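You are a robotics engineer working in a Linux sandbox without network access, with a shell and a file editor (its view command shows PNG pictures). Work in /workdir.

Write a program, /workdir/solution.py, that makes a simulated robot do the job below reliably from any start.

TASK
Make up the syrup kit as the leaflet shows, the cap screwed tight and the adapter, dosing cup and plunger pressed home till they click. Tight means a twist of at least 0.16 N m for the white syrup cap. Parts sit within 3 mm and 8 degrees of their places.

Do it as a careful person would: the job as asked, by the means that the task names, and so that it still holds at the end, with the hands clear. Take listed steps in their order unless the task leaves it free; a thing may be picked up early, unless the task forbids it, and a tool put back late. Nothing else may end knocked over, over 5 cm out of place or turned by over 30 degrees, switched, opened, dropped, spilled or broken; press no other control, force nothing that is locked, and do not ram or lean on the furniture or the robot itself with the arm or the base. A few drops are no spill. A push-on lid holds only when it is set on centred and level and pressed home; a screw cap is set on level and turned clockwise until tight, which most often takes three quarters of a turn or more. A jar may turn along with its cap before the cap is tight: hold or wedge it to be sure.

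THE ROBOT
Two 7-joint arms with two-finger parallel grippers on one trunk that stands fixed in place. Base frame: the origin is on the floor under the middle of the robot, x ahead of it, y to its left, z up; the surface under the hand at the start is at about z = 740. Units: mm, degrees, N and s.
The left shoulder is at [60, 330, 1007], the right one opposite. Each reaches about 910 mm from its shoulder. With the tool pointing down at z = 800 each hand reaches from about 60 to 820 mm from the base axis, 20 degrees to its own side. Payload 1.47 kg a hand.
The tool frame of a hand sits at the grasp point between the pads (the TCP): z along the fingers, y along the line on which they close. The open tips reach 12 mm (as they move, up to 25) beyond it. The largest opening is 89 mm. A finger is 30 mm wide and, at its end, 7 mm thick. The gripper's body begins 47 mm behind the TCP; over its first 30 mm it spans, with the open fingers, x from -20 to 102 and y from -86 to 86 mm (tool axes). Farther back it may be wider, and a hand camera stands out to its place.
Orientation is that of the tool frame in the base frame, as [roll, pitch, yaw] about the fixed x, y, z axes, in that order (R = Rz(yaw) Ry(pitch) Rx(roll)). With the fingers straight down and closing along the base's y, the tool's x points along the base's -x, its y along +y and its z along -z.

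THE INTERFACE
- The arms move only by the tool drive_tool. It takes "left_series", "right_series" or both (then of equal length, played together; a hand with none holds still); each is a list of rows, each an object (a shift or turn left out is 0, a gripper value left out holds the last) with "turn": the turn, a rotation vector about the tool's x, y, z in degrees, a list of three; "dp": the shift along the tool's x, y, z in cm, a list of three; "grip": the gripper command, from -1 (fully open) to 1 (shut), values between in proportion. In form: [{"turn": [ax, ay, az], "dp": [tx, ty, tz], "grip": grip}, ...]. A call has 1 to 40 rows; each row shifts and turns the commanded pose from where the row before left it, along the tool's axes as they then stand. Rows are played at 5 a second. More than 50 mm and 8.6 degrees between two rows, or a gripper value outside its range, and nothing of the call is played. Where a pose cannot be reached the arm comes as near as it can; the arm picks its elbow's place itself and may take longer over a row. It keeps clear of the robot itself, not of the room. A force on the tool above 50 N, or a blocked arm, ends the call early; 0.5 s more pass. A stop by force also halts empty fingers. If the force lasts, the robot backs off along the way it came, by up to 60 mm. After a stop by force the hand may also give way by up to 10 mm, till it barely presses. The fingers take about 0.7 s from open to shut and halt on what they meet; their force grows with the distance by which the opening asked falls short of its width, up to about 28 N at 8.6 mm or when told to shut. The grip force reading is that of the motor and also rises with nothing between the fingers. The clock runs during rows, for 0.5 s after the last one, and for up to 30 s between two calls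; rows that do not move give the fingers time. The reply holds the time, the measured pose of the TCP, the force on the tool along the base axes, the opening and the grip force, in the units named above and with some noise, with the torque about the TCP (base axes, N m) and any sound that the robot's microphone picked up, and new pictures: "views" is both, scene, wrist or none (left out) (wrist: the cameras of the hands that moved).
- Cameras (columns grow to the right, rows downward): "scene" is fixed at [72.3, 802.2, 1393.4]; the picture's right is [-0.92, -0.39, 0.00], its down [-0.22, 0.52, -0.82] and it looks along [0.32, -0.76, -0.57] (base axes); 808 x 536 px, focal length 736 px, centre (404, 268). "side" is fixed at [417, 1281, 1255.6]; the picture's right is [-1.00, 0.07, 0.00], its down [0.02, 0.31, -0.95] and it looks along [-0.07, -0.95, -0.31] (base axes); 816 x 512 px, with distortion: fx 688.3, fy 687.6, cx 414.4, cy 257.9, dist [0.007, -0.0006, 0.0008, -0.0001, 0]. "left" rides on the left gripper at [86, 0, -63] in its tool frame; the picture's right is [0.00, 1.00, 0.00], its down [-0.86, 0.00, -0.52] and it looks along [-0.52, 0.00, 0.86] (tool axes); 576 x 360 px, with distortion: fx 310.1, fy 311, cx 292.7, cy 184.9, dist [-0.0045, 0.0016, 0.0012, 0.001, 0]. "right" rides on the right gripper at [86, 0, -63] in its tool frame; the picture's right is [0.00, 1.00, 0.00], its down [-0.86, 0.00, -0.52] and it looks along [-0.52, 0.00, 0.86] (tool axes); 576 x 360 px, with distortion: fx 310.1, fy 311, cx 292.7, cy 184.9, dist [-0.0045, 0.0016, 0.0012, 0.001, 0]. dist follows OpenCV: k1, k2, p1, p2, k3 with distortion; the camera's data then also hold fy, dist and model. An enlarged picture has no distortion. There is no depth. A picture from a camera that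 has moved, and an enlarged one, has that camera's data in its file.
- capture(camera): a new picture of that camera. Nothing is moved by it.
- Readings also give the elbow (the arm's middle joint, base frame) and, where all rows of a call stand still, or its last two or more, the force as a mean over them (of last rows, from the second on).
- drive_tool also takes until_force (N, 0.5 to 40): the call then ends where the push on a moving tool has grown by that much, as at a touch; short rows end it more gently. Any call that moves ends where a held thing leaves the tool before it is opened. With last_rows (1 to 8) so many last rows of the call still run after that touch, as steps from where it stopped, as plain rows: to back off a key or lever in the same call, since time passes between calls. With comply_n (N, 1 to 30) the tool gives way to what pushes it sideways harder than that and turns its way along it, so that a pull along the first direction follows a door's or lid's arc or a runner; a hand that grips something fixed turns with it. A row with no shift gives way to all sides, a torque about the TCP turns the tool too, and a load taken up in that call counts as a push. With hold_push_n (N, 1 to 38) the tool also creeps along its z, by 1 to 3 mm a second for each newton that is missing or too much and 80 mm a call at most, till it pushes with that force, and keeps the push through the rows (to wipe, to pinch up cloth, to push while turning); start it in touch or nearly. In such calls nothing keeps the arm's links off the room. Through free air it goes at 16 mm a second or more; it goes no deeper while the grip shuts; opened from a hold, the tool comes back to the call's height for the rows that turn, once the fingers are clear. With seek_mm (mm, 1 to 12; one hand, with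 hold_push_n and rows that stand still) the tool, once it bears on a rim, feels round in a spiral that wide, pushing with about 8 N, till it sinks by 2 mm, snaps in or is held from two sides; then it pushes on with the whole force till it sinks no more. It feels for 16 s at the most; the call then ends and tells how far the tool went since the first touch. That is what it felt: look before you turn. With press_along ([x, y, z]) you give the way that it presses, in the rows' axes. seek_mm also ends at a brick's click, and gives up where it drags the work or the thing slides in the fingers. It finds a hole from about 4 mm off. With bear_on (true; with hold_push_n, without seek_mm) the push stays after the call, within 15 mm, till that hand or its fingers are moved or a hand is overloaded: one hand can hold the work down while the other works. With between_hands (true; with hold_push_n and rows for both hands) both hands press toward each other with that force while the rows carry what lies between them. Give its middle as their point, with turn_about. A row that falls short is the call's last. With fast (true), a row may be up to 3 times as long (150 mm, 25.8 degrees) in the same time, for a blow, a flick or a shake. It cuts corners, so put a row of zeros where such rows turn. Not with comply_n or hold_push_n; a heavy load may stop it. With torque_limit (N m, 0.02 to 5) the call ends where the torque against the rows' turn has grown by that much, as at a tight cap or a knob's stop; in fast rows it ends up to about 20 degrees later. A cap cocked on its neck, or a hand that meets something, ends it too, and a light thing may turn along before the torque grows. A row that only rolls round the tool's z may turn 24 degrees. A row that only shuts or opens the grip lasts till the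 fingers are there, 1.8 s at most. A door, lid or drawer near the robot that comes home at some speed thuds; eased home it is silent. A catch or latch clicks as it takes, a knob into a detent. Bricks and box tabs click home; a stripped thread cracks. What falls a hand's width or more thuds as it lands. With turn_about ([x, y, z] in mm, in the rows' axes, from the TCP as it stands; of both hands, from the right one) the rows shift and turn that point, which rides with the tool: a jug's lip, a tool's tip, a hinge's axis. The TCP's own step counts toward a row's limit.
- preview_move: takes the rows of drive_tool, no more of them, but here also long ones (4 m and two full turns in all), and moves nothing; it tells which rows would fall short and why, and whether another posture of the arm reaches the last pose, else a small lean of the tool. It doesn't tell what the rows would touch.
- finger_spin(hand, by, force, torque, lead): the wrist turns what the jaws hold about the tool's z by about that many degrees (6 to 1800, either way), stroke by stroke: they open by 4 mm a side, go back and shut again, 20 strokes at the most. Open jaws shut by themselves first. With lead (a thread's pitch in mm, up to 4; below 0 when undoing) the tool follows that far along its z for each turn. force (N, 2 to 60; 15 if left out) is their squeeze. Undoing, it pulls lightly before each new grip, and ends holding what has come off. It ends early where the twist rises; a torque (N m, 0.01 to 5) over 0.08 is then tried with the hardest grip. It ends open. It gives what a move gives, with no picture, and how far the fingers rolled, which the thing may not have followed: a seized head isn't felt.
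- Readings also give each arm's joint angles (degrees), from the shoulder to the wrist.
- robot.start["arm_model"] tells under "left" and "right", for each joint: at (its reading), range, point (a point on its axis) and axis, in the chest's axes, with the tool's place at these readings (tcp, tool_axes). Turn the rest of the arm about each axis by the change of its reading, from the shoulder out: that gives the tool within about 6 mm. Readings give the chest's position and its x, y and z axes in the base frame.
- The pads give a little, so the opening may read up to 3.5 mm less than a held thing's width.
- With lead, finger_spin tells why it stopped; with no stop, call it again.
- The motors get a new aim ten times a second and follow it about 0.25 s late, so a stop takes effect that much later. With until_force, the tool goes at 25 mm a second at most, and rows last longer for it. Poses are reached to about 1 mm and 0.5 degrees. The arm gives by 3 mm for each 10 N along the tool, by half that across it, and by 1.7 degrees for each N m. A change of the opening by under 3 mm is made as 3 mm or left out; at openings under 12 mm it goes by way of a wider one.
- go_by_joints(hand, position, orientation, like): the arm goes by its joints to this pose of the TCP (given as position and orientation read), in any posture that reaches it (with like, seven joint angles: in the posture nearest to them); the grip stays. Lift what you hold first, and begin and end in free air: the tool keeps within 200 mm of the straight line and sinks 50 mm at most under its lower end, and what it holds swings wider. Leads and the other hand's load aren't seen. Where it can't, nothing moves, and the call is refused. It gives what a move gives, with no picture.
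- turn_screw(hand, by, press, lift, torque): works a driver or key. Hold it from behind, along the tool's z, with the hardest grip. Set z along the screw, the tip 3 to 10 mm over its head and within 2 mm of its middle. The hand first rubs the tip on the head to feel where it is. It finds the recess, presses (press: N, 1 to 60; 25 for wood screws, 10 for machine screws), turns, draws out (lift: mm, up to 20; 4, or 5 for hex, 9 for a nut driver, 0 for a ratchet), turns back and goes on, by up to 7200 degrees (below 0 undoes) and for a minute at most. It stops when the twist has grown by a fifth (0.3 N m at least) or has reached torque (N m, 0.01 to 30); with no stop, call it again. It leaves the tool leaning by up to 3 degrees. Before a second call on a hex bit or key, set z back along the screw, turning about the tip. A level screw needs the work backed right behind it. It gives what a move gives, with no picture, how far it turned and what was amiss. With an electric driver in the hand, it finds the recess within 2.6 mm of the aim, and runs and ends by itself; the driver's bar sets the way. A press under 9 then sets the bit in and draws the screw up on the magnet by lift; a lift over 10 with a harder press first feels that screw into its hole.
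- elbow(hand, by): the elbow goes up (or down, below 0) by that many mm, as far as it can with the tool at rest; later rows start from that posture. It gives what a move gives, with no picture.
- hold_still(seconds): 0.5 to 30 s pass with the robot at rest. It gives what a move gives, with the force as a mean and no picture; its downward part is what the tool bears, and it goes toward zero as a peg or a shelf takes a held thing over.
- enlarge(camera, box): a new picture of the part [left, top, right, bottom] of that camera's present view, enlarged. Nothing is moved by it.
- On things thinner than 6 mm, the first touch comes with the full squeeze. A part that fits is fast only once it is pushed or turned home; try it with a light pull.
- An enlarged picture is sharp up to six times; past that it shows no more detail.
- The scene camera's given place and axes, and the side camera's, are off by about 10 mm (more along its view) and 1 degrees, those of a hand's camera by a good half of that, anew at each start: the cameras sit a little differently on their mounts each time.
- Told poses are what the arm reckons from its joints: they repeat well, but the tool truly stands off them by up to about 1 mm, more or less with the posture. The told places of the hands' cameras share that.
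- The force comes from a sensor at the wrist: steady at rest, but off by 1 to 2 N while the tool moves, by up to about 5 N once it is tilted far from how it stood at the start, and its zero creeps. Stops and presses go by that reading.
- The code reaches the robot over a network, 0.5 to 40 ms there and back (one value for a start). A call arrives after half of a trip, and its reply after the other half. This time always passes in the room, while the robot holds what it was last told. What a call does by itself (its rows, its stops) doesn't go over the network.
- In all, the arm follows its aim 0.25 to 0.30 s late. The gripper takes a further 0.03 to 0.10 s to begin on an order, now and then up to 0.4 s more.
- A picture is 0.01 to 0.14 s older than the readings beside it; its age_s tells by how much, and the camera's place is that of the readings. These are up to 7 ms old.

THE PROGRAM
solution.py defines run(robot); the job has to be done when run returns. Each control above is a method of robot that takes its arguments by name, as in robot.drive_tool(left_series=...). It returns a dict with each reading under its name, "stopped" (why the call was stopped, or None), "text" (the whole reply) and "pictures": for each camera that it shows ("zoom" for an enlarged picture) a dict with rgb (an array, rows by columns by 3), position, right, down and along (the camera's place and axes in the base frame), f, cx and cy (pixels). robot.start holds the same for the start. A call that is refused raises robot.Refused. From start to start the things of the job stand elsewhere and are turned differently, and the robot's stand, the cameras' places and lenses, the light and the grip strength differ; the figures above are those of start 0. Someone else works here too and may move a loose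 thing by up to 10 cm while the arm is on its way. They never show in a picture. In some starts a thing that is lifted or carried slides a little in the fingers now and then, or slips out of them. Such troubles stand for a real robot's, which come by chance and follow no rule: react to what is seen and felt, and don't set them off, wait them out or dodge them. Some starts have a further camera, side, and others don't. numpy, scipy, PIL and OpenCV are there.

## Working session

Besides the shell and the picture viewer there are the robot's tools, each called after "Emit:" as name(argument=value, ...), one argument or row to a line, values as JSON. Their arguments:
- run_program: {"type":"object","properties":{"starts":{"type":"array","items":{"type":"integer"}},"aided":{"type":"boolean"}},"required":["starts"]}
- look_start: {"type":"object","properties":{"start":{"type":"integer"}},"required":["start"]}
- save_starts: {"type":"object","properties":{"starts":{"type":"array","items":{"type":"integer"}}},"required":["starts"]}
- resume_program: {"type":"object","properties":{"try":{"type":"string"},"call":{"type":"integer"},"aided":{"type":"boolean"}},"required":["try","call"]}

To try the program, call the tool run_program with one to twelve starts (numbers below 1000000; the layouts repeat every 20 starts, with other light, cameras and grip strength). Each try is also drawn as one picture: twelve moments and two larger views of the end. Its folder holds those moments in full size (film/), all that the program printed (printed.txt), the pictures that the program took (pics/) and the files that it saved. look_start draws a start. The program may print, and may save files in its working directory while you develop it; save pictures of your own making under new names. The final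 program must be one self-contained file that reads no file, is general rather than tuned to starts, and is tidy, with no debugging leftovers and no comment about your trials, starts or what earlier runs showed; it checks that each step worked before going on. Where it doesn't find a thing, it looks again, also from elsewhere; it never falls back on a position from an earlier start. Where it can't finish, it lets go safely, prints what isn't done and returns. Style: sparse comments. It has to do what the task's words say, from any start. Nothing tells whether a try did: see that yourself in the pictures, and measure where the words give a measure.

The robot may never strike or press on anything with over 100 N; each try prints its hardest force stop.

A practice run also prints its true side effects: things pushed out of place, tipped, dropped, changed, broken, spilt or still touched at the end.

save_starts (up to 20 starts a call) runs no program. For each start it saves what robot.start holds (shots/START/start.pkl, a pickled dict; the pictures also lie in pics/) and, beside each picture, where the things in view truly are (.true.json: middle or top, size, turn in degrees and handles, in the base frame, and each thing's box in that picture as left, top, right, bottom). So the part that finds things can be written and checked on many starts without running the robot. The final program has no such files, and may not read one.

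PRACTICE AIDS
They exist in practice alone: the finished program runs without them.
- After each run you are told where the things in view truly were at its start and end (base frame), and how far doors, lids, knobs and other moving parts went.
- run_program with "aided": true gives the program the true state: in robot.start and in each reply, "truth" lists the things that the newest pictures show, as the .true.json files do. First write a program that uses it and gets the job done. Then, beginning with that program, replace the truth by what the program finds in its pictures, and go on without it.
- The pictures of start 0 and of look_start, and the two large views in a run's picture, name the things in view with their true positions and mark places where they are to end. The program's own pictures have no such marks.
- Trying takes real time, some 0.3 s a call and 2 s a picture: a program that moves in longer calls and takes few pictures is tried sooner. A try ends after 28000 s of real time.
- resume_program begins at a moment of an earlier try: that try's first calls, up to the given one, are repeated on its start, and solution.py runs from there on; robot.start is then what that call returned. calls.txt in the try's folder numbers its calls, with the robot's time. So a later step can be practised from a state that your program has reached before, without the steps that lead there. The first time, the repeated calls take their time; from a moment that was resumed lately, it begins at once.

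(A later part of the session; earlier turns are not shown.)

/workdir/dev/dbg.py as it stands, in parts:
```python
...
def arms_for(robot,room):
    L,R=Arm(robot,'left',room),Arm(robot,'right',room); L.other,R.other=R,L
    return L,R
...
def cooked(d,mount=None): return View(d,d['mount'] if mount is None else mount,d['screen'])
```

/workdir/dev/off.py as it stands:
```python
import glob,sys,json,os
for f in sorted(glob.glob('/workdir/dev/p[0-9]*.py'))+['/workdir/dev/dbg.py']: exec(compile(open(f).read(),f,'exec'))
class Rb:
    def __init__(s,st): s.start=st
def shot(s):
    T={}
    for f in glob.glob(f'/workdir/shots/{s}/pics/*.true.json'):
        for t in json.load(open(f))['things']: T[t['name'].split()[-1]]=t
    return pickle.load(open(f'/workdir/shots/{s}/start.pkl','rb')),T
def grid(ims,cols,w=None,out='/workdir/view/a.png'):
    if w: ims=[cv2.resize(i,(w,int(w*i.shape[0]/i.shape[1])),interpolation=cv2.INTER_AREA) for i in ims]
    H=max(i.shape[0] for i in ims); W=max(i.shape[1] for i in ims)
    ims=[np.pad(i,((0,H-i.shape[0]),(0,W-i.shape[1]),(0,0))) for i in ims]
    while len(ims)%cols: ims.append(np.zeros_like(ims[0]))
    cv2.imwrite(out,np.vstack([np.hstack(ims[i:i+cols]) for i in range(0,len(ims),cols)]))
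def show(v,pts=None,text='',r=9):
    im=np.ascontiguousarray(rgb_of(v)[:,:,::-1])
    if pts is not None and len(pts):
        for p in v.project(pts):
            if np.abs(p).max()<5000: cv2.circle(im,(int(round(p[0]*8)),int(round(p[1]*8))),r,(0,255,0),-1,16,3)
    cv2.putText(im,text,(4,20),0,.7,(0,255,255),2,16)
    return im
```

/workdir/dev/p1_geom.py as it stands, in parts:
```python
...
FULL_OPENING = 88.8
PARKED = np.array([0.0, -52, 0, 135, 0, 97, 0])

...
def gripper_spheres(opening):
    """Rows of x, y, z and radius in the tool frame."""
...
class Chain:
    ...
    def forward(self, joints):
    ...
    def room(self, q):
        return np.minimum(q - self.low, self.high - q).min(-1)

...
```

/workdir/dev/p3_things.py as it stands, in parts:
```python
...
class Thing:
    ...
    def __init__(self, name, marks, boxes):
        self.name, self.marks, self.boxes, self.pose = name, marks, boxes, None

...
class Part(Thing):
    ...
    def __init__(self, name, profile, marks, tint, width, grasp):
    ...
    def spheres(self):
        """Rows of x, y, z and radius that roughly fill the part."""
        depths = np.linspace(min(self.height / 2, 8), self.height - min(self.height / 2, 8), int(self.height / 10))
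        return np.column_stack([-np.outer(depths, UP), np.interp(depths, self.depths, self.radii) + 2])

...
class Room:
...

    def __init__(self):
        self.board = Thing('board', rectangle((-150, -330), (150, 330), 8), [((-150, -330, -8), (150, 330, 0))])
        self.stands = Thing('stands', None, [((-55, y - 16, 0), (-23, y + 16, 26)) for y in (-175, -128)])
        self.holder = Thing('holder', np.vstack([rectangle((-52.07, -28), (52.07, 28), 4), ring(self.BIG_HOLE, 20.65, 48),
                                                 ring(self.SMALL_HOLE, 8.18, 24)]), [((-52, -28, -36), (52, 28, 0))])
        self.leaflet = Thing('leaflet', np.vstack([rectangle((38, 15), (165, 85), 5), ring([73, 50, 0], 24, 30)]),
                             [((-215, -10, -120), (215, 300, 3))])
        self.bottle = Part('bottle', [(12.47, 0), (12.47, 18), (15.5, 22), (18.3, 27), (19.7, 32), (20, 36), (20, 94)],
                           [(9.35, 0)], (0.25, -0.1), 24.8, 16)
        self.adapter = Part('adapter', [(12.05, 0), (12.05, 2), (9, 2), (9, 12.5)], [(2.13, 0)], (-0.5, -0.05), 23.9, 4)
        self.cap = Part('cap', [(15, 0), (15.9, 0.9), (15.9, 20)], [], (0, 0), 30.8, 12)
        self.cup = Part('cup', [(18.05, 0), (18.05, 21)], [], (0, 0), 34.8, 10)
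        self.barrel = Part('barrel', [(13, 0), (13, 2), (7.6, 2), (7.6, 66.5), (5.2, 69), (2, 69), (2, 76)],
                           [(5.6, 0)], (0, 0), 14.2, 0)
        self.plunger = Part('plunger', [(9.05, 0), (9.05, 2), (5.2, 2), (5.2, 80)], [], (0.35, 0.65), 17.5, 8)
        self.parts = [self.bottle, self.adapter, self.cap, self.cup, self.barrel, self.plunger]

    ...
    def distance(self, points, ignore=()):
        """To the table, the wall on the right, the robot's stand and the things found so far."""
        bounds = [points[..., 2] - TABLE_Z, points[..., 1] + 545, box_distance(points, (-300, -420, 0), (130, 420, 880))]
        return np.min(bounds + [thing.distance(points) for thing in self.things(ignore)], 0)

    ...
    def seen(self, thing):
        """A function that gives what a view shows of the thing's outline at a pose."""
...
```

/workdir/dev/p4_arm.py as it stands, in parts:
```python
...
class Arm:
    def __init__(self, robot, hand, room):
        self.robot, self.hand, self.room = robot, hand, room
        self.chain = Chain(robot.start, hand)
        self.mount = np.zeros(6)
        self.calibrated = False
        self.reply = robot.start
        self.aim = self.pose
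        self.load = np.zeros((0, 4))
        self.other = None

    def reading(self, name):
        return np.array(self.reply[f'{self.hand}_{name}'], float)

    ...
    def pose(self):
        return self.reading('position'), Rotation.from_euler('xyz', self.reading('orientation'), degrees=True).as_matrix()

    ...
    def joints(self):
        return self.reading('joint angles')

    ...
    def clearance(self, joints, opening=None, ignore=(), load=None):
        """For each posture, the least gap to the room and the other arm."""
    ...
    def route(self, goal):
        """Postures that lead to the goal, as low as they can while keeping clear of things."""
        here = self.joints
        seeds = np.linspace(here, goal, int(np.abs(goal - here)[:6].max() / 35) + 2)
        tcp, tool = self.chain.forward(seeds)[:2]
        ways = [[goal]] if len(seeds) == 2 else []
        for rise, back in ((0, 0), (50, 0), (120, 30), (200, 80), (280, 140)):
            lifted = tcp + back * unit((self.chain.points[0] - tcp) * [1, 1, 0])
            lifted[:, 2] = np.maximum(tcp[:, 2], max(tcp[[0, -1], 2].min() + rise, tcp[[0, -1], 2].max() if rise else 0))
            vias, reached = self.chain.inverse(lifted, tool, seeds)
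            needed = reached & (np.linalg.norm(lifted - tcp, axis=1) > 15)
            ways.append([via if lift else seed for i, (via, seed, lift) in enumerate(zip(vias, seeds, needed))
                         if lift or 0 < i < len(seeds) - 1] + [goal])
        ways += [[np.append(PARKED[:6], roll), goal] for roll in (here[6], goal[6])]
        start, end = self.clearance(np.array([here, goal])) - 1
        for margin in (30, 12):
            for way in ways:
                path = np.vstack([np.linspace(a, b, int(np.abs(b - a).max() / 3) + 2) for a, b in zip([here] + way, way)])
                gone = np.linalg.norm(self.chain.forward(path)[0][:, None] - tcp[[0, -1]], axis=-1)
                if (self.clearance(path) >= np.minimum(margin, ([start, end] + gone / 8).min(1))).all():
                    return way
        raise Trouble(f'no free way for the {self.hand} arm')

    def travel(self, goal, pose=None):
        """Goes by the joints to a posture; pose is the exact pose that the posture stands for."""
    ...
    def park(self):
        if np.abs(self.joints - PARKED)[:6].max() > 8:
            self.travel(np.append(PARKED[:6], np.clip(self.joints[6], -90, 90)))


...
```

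View /workdir/view/a.png

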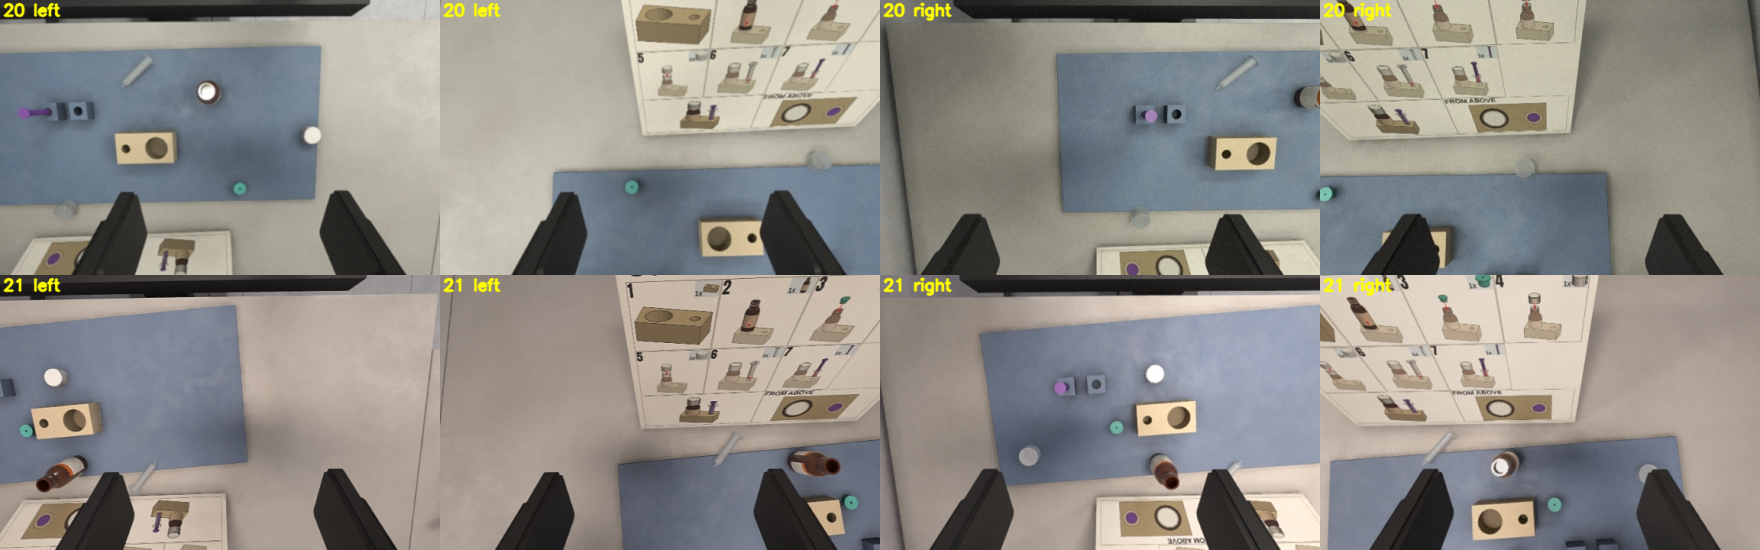

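Emit:
run_program(
  starts=[22,23,24,25,26,28,30,31,34,38],
  aided=true,
)

```text
start 22: the program ran to its end; ended at 38 s after 36 calls; force stops 0; side effects: none; picture: runs/023_start22/film.png
truly, at the start (base frame, mm): beige kit holder middle [584.0, -128.0, 766.0], turned -91.0 degrees; brown syrup bottle middle [685.0, -202.0, 795.0], turned 12.0 degrees; oral syringe barrel middle [611.0, -344.0, 758.0], turned 126.0 degrees; teal neck adapter middle [621.0, 142.0, 754.0], turned -53.0 degrees; white syrup cap middle [455.0, -40.0, 758.0], turned -70.0 degrees; clear dosing cup middle [610.0, -416.0, 759.0], turned 85.0 degrees; purple plunger middle [509.0, -301.0, 788.0], turned -91.0 degrees; syrup work board middle [554.0, -127.0, 757.0], turned -91.0 degrees
truly, at the end (base frame, mm): beige kit holder middle [584.0, -128.0, 766.0], turned -91.0 degrees; brown syrup bottle middle [685.0, -202.0, 795.0], turned 12.0 degrees; oral syringe barrel middle [611.0, -344.0, 758.0], turned 126.0 degrees; teal neck adapter middle [621.0, 142.0, 754.0], turned -53.0 degrees; white syrup cap middle [455.0, -40.0, 758.0], turned -70.0 degrees; clear dosing cup middle [610.0, -416.0, 759.0], turned 85.0 degrees; purple plunger middle [509.0, -301.0, 788.0], turned -91.0 degrees

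start 23: the program crashed; ended at 0 s after 0 calls; force stops 0; side effects: none; picture: runs/023_start23/film.png
truly, at the start (base frame, mm): beige kit holder middle [571.0, -65.0, 766.0], turned -88.0 degrees; brown syrup bottle middle [533.0, 48.0, 795.0], turned 178.0 degrees; oral syringe barrel middle [695.0, -94.0, 755.0], turned 44.0 degrees; teal neck adapter middle [594.0, 214.0, 754.0], turned 43.0 degrees; white syrup cap middle [508.0, 129.0, 758.0], turned 146.0 degrees; clear dosing cup middle [597.0, -283.0, 759.0], turned -39.0 degrees; purple plunger middle [507.0, -243.0, 788.0], turned -88.0 degrees; syrup work board middle [541.0, -67.0, 757.0], turned -88.0 degrees
truly, at the end (base frame, mm): beige kit holder middle [571.0, -65.0, 766.0], turned -88.0 degrees; brown syrup bottle middle [533.0, 48.0, 795.0], turned 178.0 degrees; oral syringe barrel middle [695.0, -94.0, 755.0], turned 44.0 degrees; teal neck adapter middle [594.0, 214.0, 754.0], turned 43.0 degrees; white syrup cap middle [508.0, 129.0, 758.0], turned 146.0 degrees; clear dosing cup middle [597.0, -283.0, 759.0], turned -39.0 degrees; purple plunger middle [507.0, -243.0, 788.0], turned -88.0 degrees; syrup work board middle [541.0, -67.0, 757.0], turned -88.0 degrees
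Traceback (most recent call last):
  File "solution.py", line 665, in run
    for a in sorted((L,R),key=lambda a:-abs(a.pose[0][1])): a.park()
                                                            ~~~~~~^^
  File "solution.py", line 620, in park
    self.travel(np.append(PARKED[:6], np.clip(self.joints[6], -90, 90)))
    ~~~~~~~~~~~^^^^^^^^^^^^^^^^^^^^^^^^^^^^^^^^^^^^^^^^^^^^^^^^^^^^^^^^^
  File "solution.py", line 594, in travel
    for via in self.route(goal):
               ~~~~~~~~~~^^^^^^
  File "solution.py", line 590, in route
    raise Trouble(f'no free way for the {self.hand} arm')
<run_path>.Trouble: no free way for the right arm

start 24: the program crashed; ended at 0 s after 0 calls; force stops 0; side effects: none; picture: runs/023_start24/film.png
truly, at the start (base frame, mm): beige kit holder middle [519.0, -74.0, 766.0], turned -91.0 degrees; brown syrup bottle middle [419.0, 206.0, 795.0], turned 22.0 degrees; oral syringe barrel middle [607.0, -251.0, 758.0], turned -57.0 degrees; teal neck adapter middle [406.0, 6.0, 754.0], turned -147.0 degrees; white syrup cap middle [609.0, 221.0, 758.0], turned 88.0 degrees; clear dosing cup middle [461.0, -337.0, 759.0], turned 40.0 degrees; purple plunger middle [445.0, -248.0, 788.0], turned -91.0 degrees; syrup work board middle [489.0, -73.0, 757.0], turned -91.0 degrees
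truly, at the end (base frame, mm): beige kit holder middle [519.0, -74.0, 766.0], turned -91.0 degrees; brown syrup bottle middle [419.0, 206.0, 795.0], turned 22.0 degrees; oral syringe barrel middle [607.0, -251.0, 758.0], turned -57.0 degrees; teal neck adapter middle [406.0, 6.0, 754.0], turned -147.0 degrees; white syrup cap middle [609.0, 221.0, 758.0], turned 88.0 degrees; clear dosing cup middle [461.0, -337.0, 759.0], turned 40.0 degrees; purple plunger middle [445.0, -248.0, 788.0], turned -91.0 degrees; syrup work board middle [489.0, -73.0, 757.0], turned -91.0 degrees
Traceback (most recent call last):
  File "solution.py", line 665, in run
    for a in sorted((L,R),key=lambda a:-abs(a.pose[0][1])): a.park()
                                                            ~~~~~~^^
  File "solution.py", line 620, in park
    self.travel(np.append(PARKED[:6], np.clip(self.joints[6], -90, 90)))
    ~~~~~~~~~~~^^^^^^^^^^^^^^^^^^^^^^^^^^^^^^^^^^^^^^^^^^^^^^^^^^^^^^^^^
  File "solution.py", line 594, in travel
    for via in self.route(goal):
               ~~~~~~~~~~^^^^^^
  File "solution.py", line 590, in route
    raise Trouble(f'no free way for the {self.hand} arm')
<run_path>.Trouble: no free way for the right arm

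start 25: the program ran to its end; ended at 44 s after 42 calls; force stops 0; side effects: none; picture: runs/023_start25/film.png
truly, at the start (base frame, mm): beige kit holder middle [512.0, 20.0, 766.0], turned -91.0 degrees; brown syrup bottle middle [521.0, -98.0, 795.0], turned -177.0 degrees; oral syringe barrel middle [387.0, -147.0, 758.0], turned -34.0 degrees; teal neck adapter middle [655.0, -2.0, 746.0], turned -109.0 degrees; white syrup cap middle [451.0, 114.0, 758.0], turned -93.0 degrees; clear dosing cup middle [385.0, -41.0, 759.0], turned 33.0 degrees; purple plunger middle [439.0, -153.0, 788.0], turned -91.0 degrees; syrup work board middle [482.0, 21.0, 757.0], turned -91.0 degrees; syrup leaflet middle [813.0, 37.0, 873.0], turned -84.0 degrees
truly, at the end (base frame, mm): beige kit holder middle [512.0, 20.0, 766.0], turned -91.0 degrees; brown syrup bottle middle [521.0, -98.0, 795.0], turned -177.0 degrees; oral syringe barrel middle [387.0, -147.0, 758.0], turned -34.0 degrees; teal neck adapter middle [655.0, -2.0, 746.0], turned -109.0 degrees; white syrup cap middle [451.0, 114.0, 758.0], turned -93.0 degrees; clear dosing cup middle [385.0, -41.0, 759.0], turned 33.0 degrees; purple plunger middle [439.0, -153.0, 788.0], turned -91.0 degrees

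start 26: the program ran to its end; ended at 39 s after 37 calls; force stops 0; side effects: none; picture: runs/023_start26/film.png
truly, at the start (base frame, mm): beige kit holder middle [470.0, -107.0, 766.0], turned -88.0 degrees; brown syrup bottle middle [567.0, 40.0, 795.0], turned 159.0 degrees; oral syringe barrel middle [605.0, -279.0, 753.0], turned -42.0 degrees; teal neck adapter middle [505.0, -1.0, 754.0], turned 90.0 degrees; white syrup cap middle [369.0, -28.0, 758.0], turned 128.0 degrees; clear dosing cup middle [476.0, -414.0, 759.0], turned 80.0 degrees; purple plunger middle [406.0, -284.0, 788.0], turned -88.0 degrees; syrup work board middle [440.0, -108.0, 757.0], turned -88.0 degrees; syrup leaflet middle [739.0, -48.0, 873.0], turned -89.0 degrees
truly, at the end (base frame, mm): beige kit holder middle [470.0, -107.0, 766.0], turned -88.0 degrees; brown syrup bottle middle [567.0, 40.0, 795.0], turned 159.0 degrees; oral syringe barrel middle [605.0, -279.0, 753.0], turned -42.0 degrees; teal neck adapter middle [505.0, -1.0, 754.0], turned 90.0 degrees; white syrup cap middle [369.0, -28.0, 758.0], turned 128.0 degrees; clear dosing cup middle [476.0, -414.0, 759.0], turned 80.0 degrees; purple plunger middle [406.0, -284.0, 788.0], turned -88.0 degrees

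start 28: the program ran to its end; ended at 39 s after 37 calls; force stops 0; side effects: none; picture: runs/023_start28/film.png
truly, at the start (base frame, mm): beige kit holder middle [465.0, 126.0, 766.0], turned -91.0 degrees; brown syrup bottle middle [457.0, 6.0, 795.0], turned 152.0 degrees; oral syringe barrel middle [627.0, 144.0, 750.0], turned -21.0 degrees; teal neck adapter middle [429.0, 420.0, 754.0], turned -100.0 degrees; white syrup cap middle [549.0, 408.0, 758.0], turned -21.0 degrees; clear dosing cup middle [311.0, -39.0, 759.0], turned -128.0 degrees; purple plunger middle [391.0, -48.0, 788.0], turned -91.0 degrees; syrup leaflet middle [744.0, 25.0, 873.0], turned -92.0 degrees; syrup work board middle [435.0, 126.0, 757.0], turned -91.0 degrees
truly, at the end (base frame, mm): beige kit holder middle [465.0, 126.0, 766.0], turned -91.0 degrees; brown syrup bottle middle [457.0, 6.0, 795.0], turned 152.0 degrees; oral syringe barrel middle [627.0, 144.0, 750.0], turned -21.0 degrees; teal neck adapter middle [429.0, 420.0, 754.0], turned -100.0 degrees; white syrup cap middle [549.0, 408.0, 758.0], turned -21.0 degrees; clear dosing cup middle [311.0, -39.0, 759.0], turned -128.0 degrees; purple plunger middle [391.0, -48.0, 788.0], turned -91.0 degrees; syrup work board middle [435.0, 126.0, 757.0], turned -91.0 degrees

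start 30: the program ran to its end; ended at 40 s after 36 calls; force stops 0; side effects: none; picture: runs/023_start30/film.png
truly, at the start (base frame, mm): beige kit holder middle [419.0, -191.0, 766.0], turned -94.0 degrees; brown syrup bottle middle [282.0, -110.0, 795.0], turned 127.0 degrees; oral syringe barrel middle [514.0, -176.0, 758.0], turned -167.0 degrees; teal neck adapter middle [447.0, -274.0, 754.0], turned 85.0 degrees; white syrup cap middle [490.0, 87.0, 758.0], turned 55.0 degrees; clear dosing cup middle [517.0, -369.0, 759.0], turned 178.0 degrees; purple plunger middle [336.0, -360.0, 788.0], turned -94.0 degrees; syrup work board middle [389.0, -189.0, 757.0], turned -94.0 degrees; syrup leaflet middle [724.0, -119.0, 873.0], turned -102.0 degrees
truly, at the end (base frame, mm): beige kit holder middle [419.0, -191.0, 766.0], turned -94.0 degrees; brown syrup bottle middle [282.0, -110.0, 795.0], turned 127.0 degrees; oral syringe barrel middle [514.0, -176.0, 758.0], turned -167.0 degrees; teal neck adapter middle [447.0, -274.0, 754.0], turned 85.0 degrees; white syrup cap middle [490.0, 87.0, 758.0], turned 55.0 degrees; clear dosing cup middle [517.0, -369.0, 759.0], turned 178.0 degrees; purple plunger middle [336.0, -360.0, 788.0], turned -94.0 degrees; syrup work board middle [389.0, -189.0, 757.0], turned -94.0 degrees

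start 31: the program ran to its end; ended at 36 s after 37 calls; force stops 0; side effects: none; picture: runs/023_start31/film.png
truly, at the start (base frame, mm): beige kit holder middle [534.0, -117.0, 766.0], turned -87.0 degrees; brown syrup bottle middle [564.0, 170.0, 795.0], turned 32.0 degrees; oral syringe barrel middle [611.0, -78.0, 758.0], turned 108.0 degrees; teal neck adapter middle [405.0, 43.0, 754.0], turned 174.0 degrees; white syrup cap middle [651.0, 80.0, 756.0], turned 105.0 degrees; clear dosing cup middle [377.0, -327.0, 759.0], turned 170.0 degrees; purple plunger middle [472.0, -295.0, 788.0], turned -87.0 degrees; syrup work board middle [504.0, -118.0, 757.0], turned -87.0 degrees
truly, at the end (base frame, mm): beige kit holder middle [534.0, -117.0, 766.0], turned -87.0 degrees; brown syrup bottle middle [564.0, 170.0, 795.0], turned 32.0 degrees; oral syringe barrel middle [611.0, -78.0, 758.0], turned 108.0 degrees; teal neck adapter middle [405.0, 43.0, 754.0], turned 174.0 degrees; white syrup cap middle [651.0, 80.0, 756.0], turned 105.0 degrees; clear dosing cup middle [377.0, -327.0, 759.0], turned 170.0 degrees; purple plunger middle [472.0, -295.0, 788.0], turned -87.0 degrees

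start 34: the program ran to its end; ended at 37 s after 39 calls; force stops 0; side effects: none; picture: runs/023_start34/film.png
truly, at the start (base frame, mm): beige kit holder middle [521.0, 116.0, 766.0], turned -87.0 degrees; brown syrup bottle middle [362.0, 126.0, 795.0], turned 58.0 degrees; oral syringe barrel middle [582.0, 72.0, 758.0], turned -146.0 degrees; teal neck adapter middle [584.0, 272.0, 754.0], turned -51.0 degrees; white syrup cap middle [471.0, 256.0, 758.0], turned 115.0 degrees; clear dosing cup middle [452.0, 152.0, 759.0], turned 76.0 degrees; purple plunger middle [459.0, -62.0, 788.0], turned -87.0 degrees; syrup work board middle [491.0, 114.0, 757.0], turned -87.0 degrees; syrup leaflet middle [825.0, 70.0, 873.0], turned -94.0 degrees
truly, at the end (base frame, mm): beige kit holder middle [521.0, 116.0, 766.0], turned -87.0 degrees; brown syrup bottle middle [362.0, 126.0, 795.0], turned 58.0 degrees; oral syringe barrel middle [582.0, 72.0, 758.0], turned -146.0 degrees; teal neck adapter middle [584.0, 272.0, 754.0], turned -51.0 degrees; white syrup cap middle [471.0, 256.0, 758.0], turned 115.0 degrees; clear dosing cup middle [452.0, 152.0, 759.0], turned 76.0 degrees; purple plunger middle [459.0, -62.0, 788.0], turned -87.0 degrees

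start 38: the program ran to its end; ended at 38 s after 36 calls; force stops 0; side effects: none; picture: runs/023_start38/film.png
truly, at the start (base frame, mm): beige kit holder middle [466.0, 176.0, 766.0], turned -87.0 degrees; brown syrup bottle middle [389.0, 287.0, 795.0], turned 174.0 degrees; oral syringe barrel middle [544.0, 49.0, 758.0], turned 150.0 degrees; teal neck adapter middle [592.0, 216.0, 750.0], turned 5.0 degrees; white syrup cap middle [575.0, 169.0, 758.0], turned -15.0 degrees; clear dosing cup middle [445.0, 73.0, 759.0], turned -10.0 degrees; purple plunger middle [406.0, -3.0, 788.0], turned -87.0 degrees; syrup leaflet middle [742.0, 28.0, 873.0], turned -87.0 degrees; syrup work board middle [436.0, 174.0, 757.0], turned -87.0 degrees
truly, at the end (base frame, mm): beige kit holder middle [466.0, 176.0, 766.0], turned -87.0 degrees; brown syrup bottle middle [389.0, 287.0, 795.0], turned 174.0 degrees; oral syringe barrel middle [544.0, 49.0, 758.0], turned 150.0 degrees; teal neck adapter middle [592.0, 216.0, 750.0], turned 5.0 degrees; white syrup cap middle [575.0, 169.0, 758.0], turned -15.0 degrees; clear dosing cup middle [445.0, 73.0, 759.0], turned -10.0 degrees; purple plunger middle [406.0, -3.0, 788.0], turned -87.0 degrees; syrup work board middle [436.0, 174.0, 757.0], turned -87.0 degrees
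```

```bash
cd /workdir; cat > /tmp/t.py <<'EOF'
exec(open('/workdir/dev/off.py').read())
for s in range(20):
    st,T=shot(s); room=Room(); L,R=arms_for(Rb(st),room)
    out=[]
    for a in (L,R):
        goal=np.append(PARKED[:6], np.clip(a.joints[6], -90, 90)); path=np.linspace(a.joints,goal,8)
        try: n=len(a.route(goal))
        except Trouble: n=-1
        out+=[a.pose[0].round(),a.joints[:4].round(),n]
        if n<0: out+=[a.clearance(path).round(),a.clearance(path,ignore=[a.other]).round()]
    print(s,st['chest position'],*out)
EOF
python3 /tmp/t.py
```

```text
0 [0.1, -0.1, 1007.0] [ 402.  229. 1044.] [ 54. -28. -30. 127.] 2 [ 389.  -45. 1052.] [ 37.  -9.   4. 112.] 2
1 [-0.0, -0.0, 1007.2] [ 384.   78. 1104.] [ 47. -13.  -8. 108.] 2 [ 381. -262. 1085.] [ 74. -44. -40. 123.] -1 [-72. -71. -62. -46. -23.   7.  43.  55.] [-72. -71. -62. -46. -23.   7.  43.  55.]
2 [-0.0, -0.0, 1006.9] [ 458.   68. 1018.] [ 28.  -0.   6. 109.] 2 [ 449. -475. 1104.] [-69. -17.  41. 107.] 2
3 [0.0, 0.2, 1007.0] [ 382.   87. 1082.] [ 49. -15. -11. 113.] 2 [ 389. -250. 1110.] [ 76. -40. -41. 117.] -1 [-57. -60. -55. -42. -21.   7.  42.  55.] [-57. -60. -55. -42. -21.   7.  42.  55.]
4 [-0.1, 0.0, 1006.9] [ 479.  105. 1013.] [ 24.  -0.   4. 110.] 2 [ 437. -258. 1107.] [ 92. -43. -53. 110.] -1 [-62. -74. -75. -65. -43. -10.  33.  55.] [-62. -74. -75. -65. -43. -10.  33.  55.]
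5 [0.1, -0.1, 1006.8] [ 443.  133. 1056.] [ 57. -11. -27. 112.] 2 [ 360. -157. 1091.] [ 64. -29. -25. 121.] -1 [  0.  -9. -11.  -7.   5.  25.  51.  55.] [  0.  -9. -11.  -7.   5.  25.  51.  55.]
6 [0.0, 0.1, 1007.2] [ 463.    3. 1099.] [25.  9. 15. 85.] 2 [ 424. -326. 1029.] [ 64. -38. -48. 127.] 2
7 [-0.0, 0.1, 1007.0] [ 465.  426. 1087.] [-81. -24.  54. 109.] 3 [ 389.  -47. 1049.] [ 37.  -9.   4. 113.] 2
8 [0.0, -0.1, 1007.1] [ 379.  266. 1098.] [ 83. -49. -43. 120.] 3 [ 457.  -77. 1039.] [ 27.  -2.   5. 107.] 2
9 [0.1, 0.0, 1007.0] [ 382.   87. 1095.] [ 38. -14.  -1. 111.] 2 [ 393. -245. 1109.] [ 77. -39. -41. 117.] -1 [-54. -58. -54. -42. -21.   7.  42.  55.] [-54. -58. -54. -42. -21.   7.  42.  55.]
10 [-0.0, -0.3, 1007.0] [ 461.   35. 1044.] [ 26.   4.  10. 100.] 2 [ 379. -376. 1066.] [-57. -40.  34. 128.] 2
11 [-0.1, -0.1, 1007.1] [ 399.  543. 1063.] [-31. -15.  -1. 117.] 2 [ 414. -261. 1091.] [ 88. -46. -50. 116.] -1 [-77. -84. -81. -66. -42.  -7.  35.  55.] [-77. -84. -81. -66. -42.  -7.  35.  55.]
12 [0.2, -0.0, 1007.1] [ 470.  254. 1014.] [ 86. -31. -62. 120.] 3 [ 371. -126. 1090.] [ 60. -22. -21. 117.] 4
13 [-0.2, -0.0, 1007.0] [ 395.  240. 1109.] [ 60. -31. -32. 117.] 2 [ 446. -123. 1015.] [ 41.  -8. -12. 117.] 2
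14 [0.1, -0.1, 1007.0] [ 374.  273. 1089.] [ 64. -42. -36. 124.] 2 [ 446. -123. 1017.] [ 41.  -8. -12. 117.] 2
15 [0.0, -0.0, 1007.0] [ 422.  190. 1057.] [ 39. -18. -15. 120.] 2 [ 352. -172. 1095.] [ 56. -30. -20. 122.] 4
16 [0.2, 0.1, 1007.0] [ 371.  125. 1072.] [ 61. -23. -22. 120.] 2 [ 417. -201. 1039.] [ 81. -32. -48. 123.] -1 [-30. -41. -44. -37. -21.   5.  40.  55.] [-30. -41. -44. -37. -21.   5.  40.  55.]
17 [0.1, 0.1, 1007.0] [ 448.  114. 1031.] [ 27.  -7.   2. 114.] 2 [ 454. -274. 1009.] [ 85. -39. -61. 124.] -1 [-66. -72. -70. -58. -36.  -4.  36.  55.] [-66. -72. -70. -58. -36.  -4.  36.  55.]
18 [0.1, -0.1, 1007.1] [ 457.  330. 1029.] [-56. -25.  47. 122.] 2 [ 445. -126. 1031.] [ 46.  -9. -17. 115.] 2
19 [0.0, -0.0, 1007.0] [ 349.  178. 1109.] [ 52. -30. -17. 120.] 2 [ 377. -105. 1066.] [ 47. -18. -10. 119.] 2
```

```bash
cd /workdir; python3 - <<'EOF'
s=open('dev/p4_arm.py').read()
s=s.replace("ways += [[np.append(PARKED[:6], roll), goal] for roll in (here[6], goal[6])]","ways += [[np.append(via, roll), goal] for via in (RAISED, PARKED) for roll in (here[6], goal[6])]")
s=s.replace("""        if np.abs(self.joints - PARKED)[:6].max() > 8:
            self.travel(np.append(PARKED[:6], np.clip(self.joints[6], -90, 90)))""","""        if np.abs(self.joints[:6] - PARKED).max() > 8:
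            self.travel(np.append(PARKED, np.clip(self.joints[6], -150, 150)))""")
s=s.replace("""        self.other = None
""","""        self.other = None
        centres, radii = self.chain.spheres(self.joints, gripper_spheres(FULL_OPENING))
        room.wall = min(room.wall, (centres[0, :, 1] - radii).min() - 15)
""")
s=s.replace("        self.calibrated = False\n","")
open('dev/p4_arm.py','w').write(s)
s=open('dev/p1_geom.py').read()
s=s.replace("PARKED = np.array([0.0, -52, 0, 135, 0, 97, 0])","PARKED, RAISED = np.array([0.0, -52, 0, 135, 0, 97]), np.array([0.0, -20, 0, 110, 0, 90])")
open('dev/p1_geom.py','w').write(s)
s=open('dev/p3_things.py').read()
s=s.replace("points[..., 1] + 545","points[..., 1] - self.wall").replace("    def __init__(self):\n        self.board","    def __init__(self):\n        self.wall = -545.0\n        self.board")
open('dev/p3_things.py','w').write(s)
s=open('/tmp/t.py').read().replace('PARKED[:6]','PARKED').replace("a.pose[0].round(),a.joints[:4].round(),n","n,round(room.wall)")
open('/tmp/t.py','w').write(s)
EOF
python3 /tmp/t.py | tr '\n' ';'; cat > /tmp/t2.py <<'EOF'
exec(open('/workdir/dev/off.py').read())
st,T=shot(0); room=Room(); L,R=arms_for(Rb(st),room); print(L.chain.forward(np.append(RAISED,0))[0])
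ims=[]
for s in (20,21,26,28,31,38):
    d=pickle.load(open(glob.glob(f'/workdir/runs/*_start{s}/survey.pkl')[-1],'rb')); seen=set()
    for v in d['views']:
        for n,z in v['zoom'].items():
            if n in('cup','barrel') or (n,s) in(('bottle',20),('bottle',21),('cap',31),('adapter',38),('plunger',20),('plunger',26)):
                if n not in seen: ims.append(show(cooked(z),text=f'{s} {n}')); seen.add(n)
grid(ims,4,420)
EOF
python3 /tmp/t2.py
```

```text
0 [0.1, -0.1, 1007.0] 2 -545 2 -545;1 [-0.0, -0.0, 1007.2] 2 -620 2 -620;2 [-0.0, -0.0, 1006.9] 2 -579 2 -579;3 [0.0, 0.2, 1007.0] 2 -605 2 -605;4 [-0.1, 0.0, 1006.9] 2 -610 -1 -610 [  3.  -9. -10.   0.  22.  55.  55.  55.] [  3.  -9. -10.   0.  22.  55.  55.  55.];5 [0.1, -0.1, 1006.8] 2 -548 2 -548;6 [0.0, 0.1, 1007.2] 2 -608 2 -608;7 [-0.0, 0.1, 1007.0] 3 -545 2 -545;8 [0.0, -0.1, 1007.1] 3 -545 2 -545;9 [0.1, 0.0, 1007.0] 2 -602 2 -602;10 [-0.0, -0.3, 1007.0] 2 -545 2 -545;11 [-0.1, -0.1, 1007.1] 2 -625 2 -625;12 [0.2, -0.0, 1007.1] 3 -545 4 -545;13 [-0.2, -0.0, 1007.0] 2 -545 2 -545;14 [0.1, -0.1, 1007.0] 2 -545 2 -545;15 [0.0, -0.0, 1007.0] 2 -548 2 -548;16 [0.2, 0.1, 1007.0] 2 -578 2 -578;17 [0.1, 0.1, 1007.0] 2 -614 2 -614;18 [0.1, -0.1, 1007.1] 2 -545 2 -545;19 [0.0, -0.0, 1007.0] 2 -545 2 -545;[[ 427.53  330.11 1131.  ]]
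```

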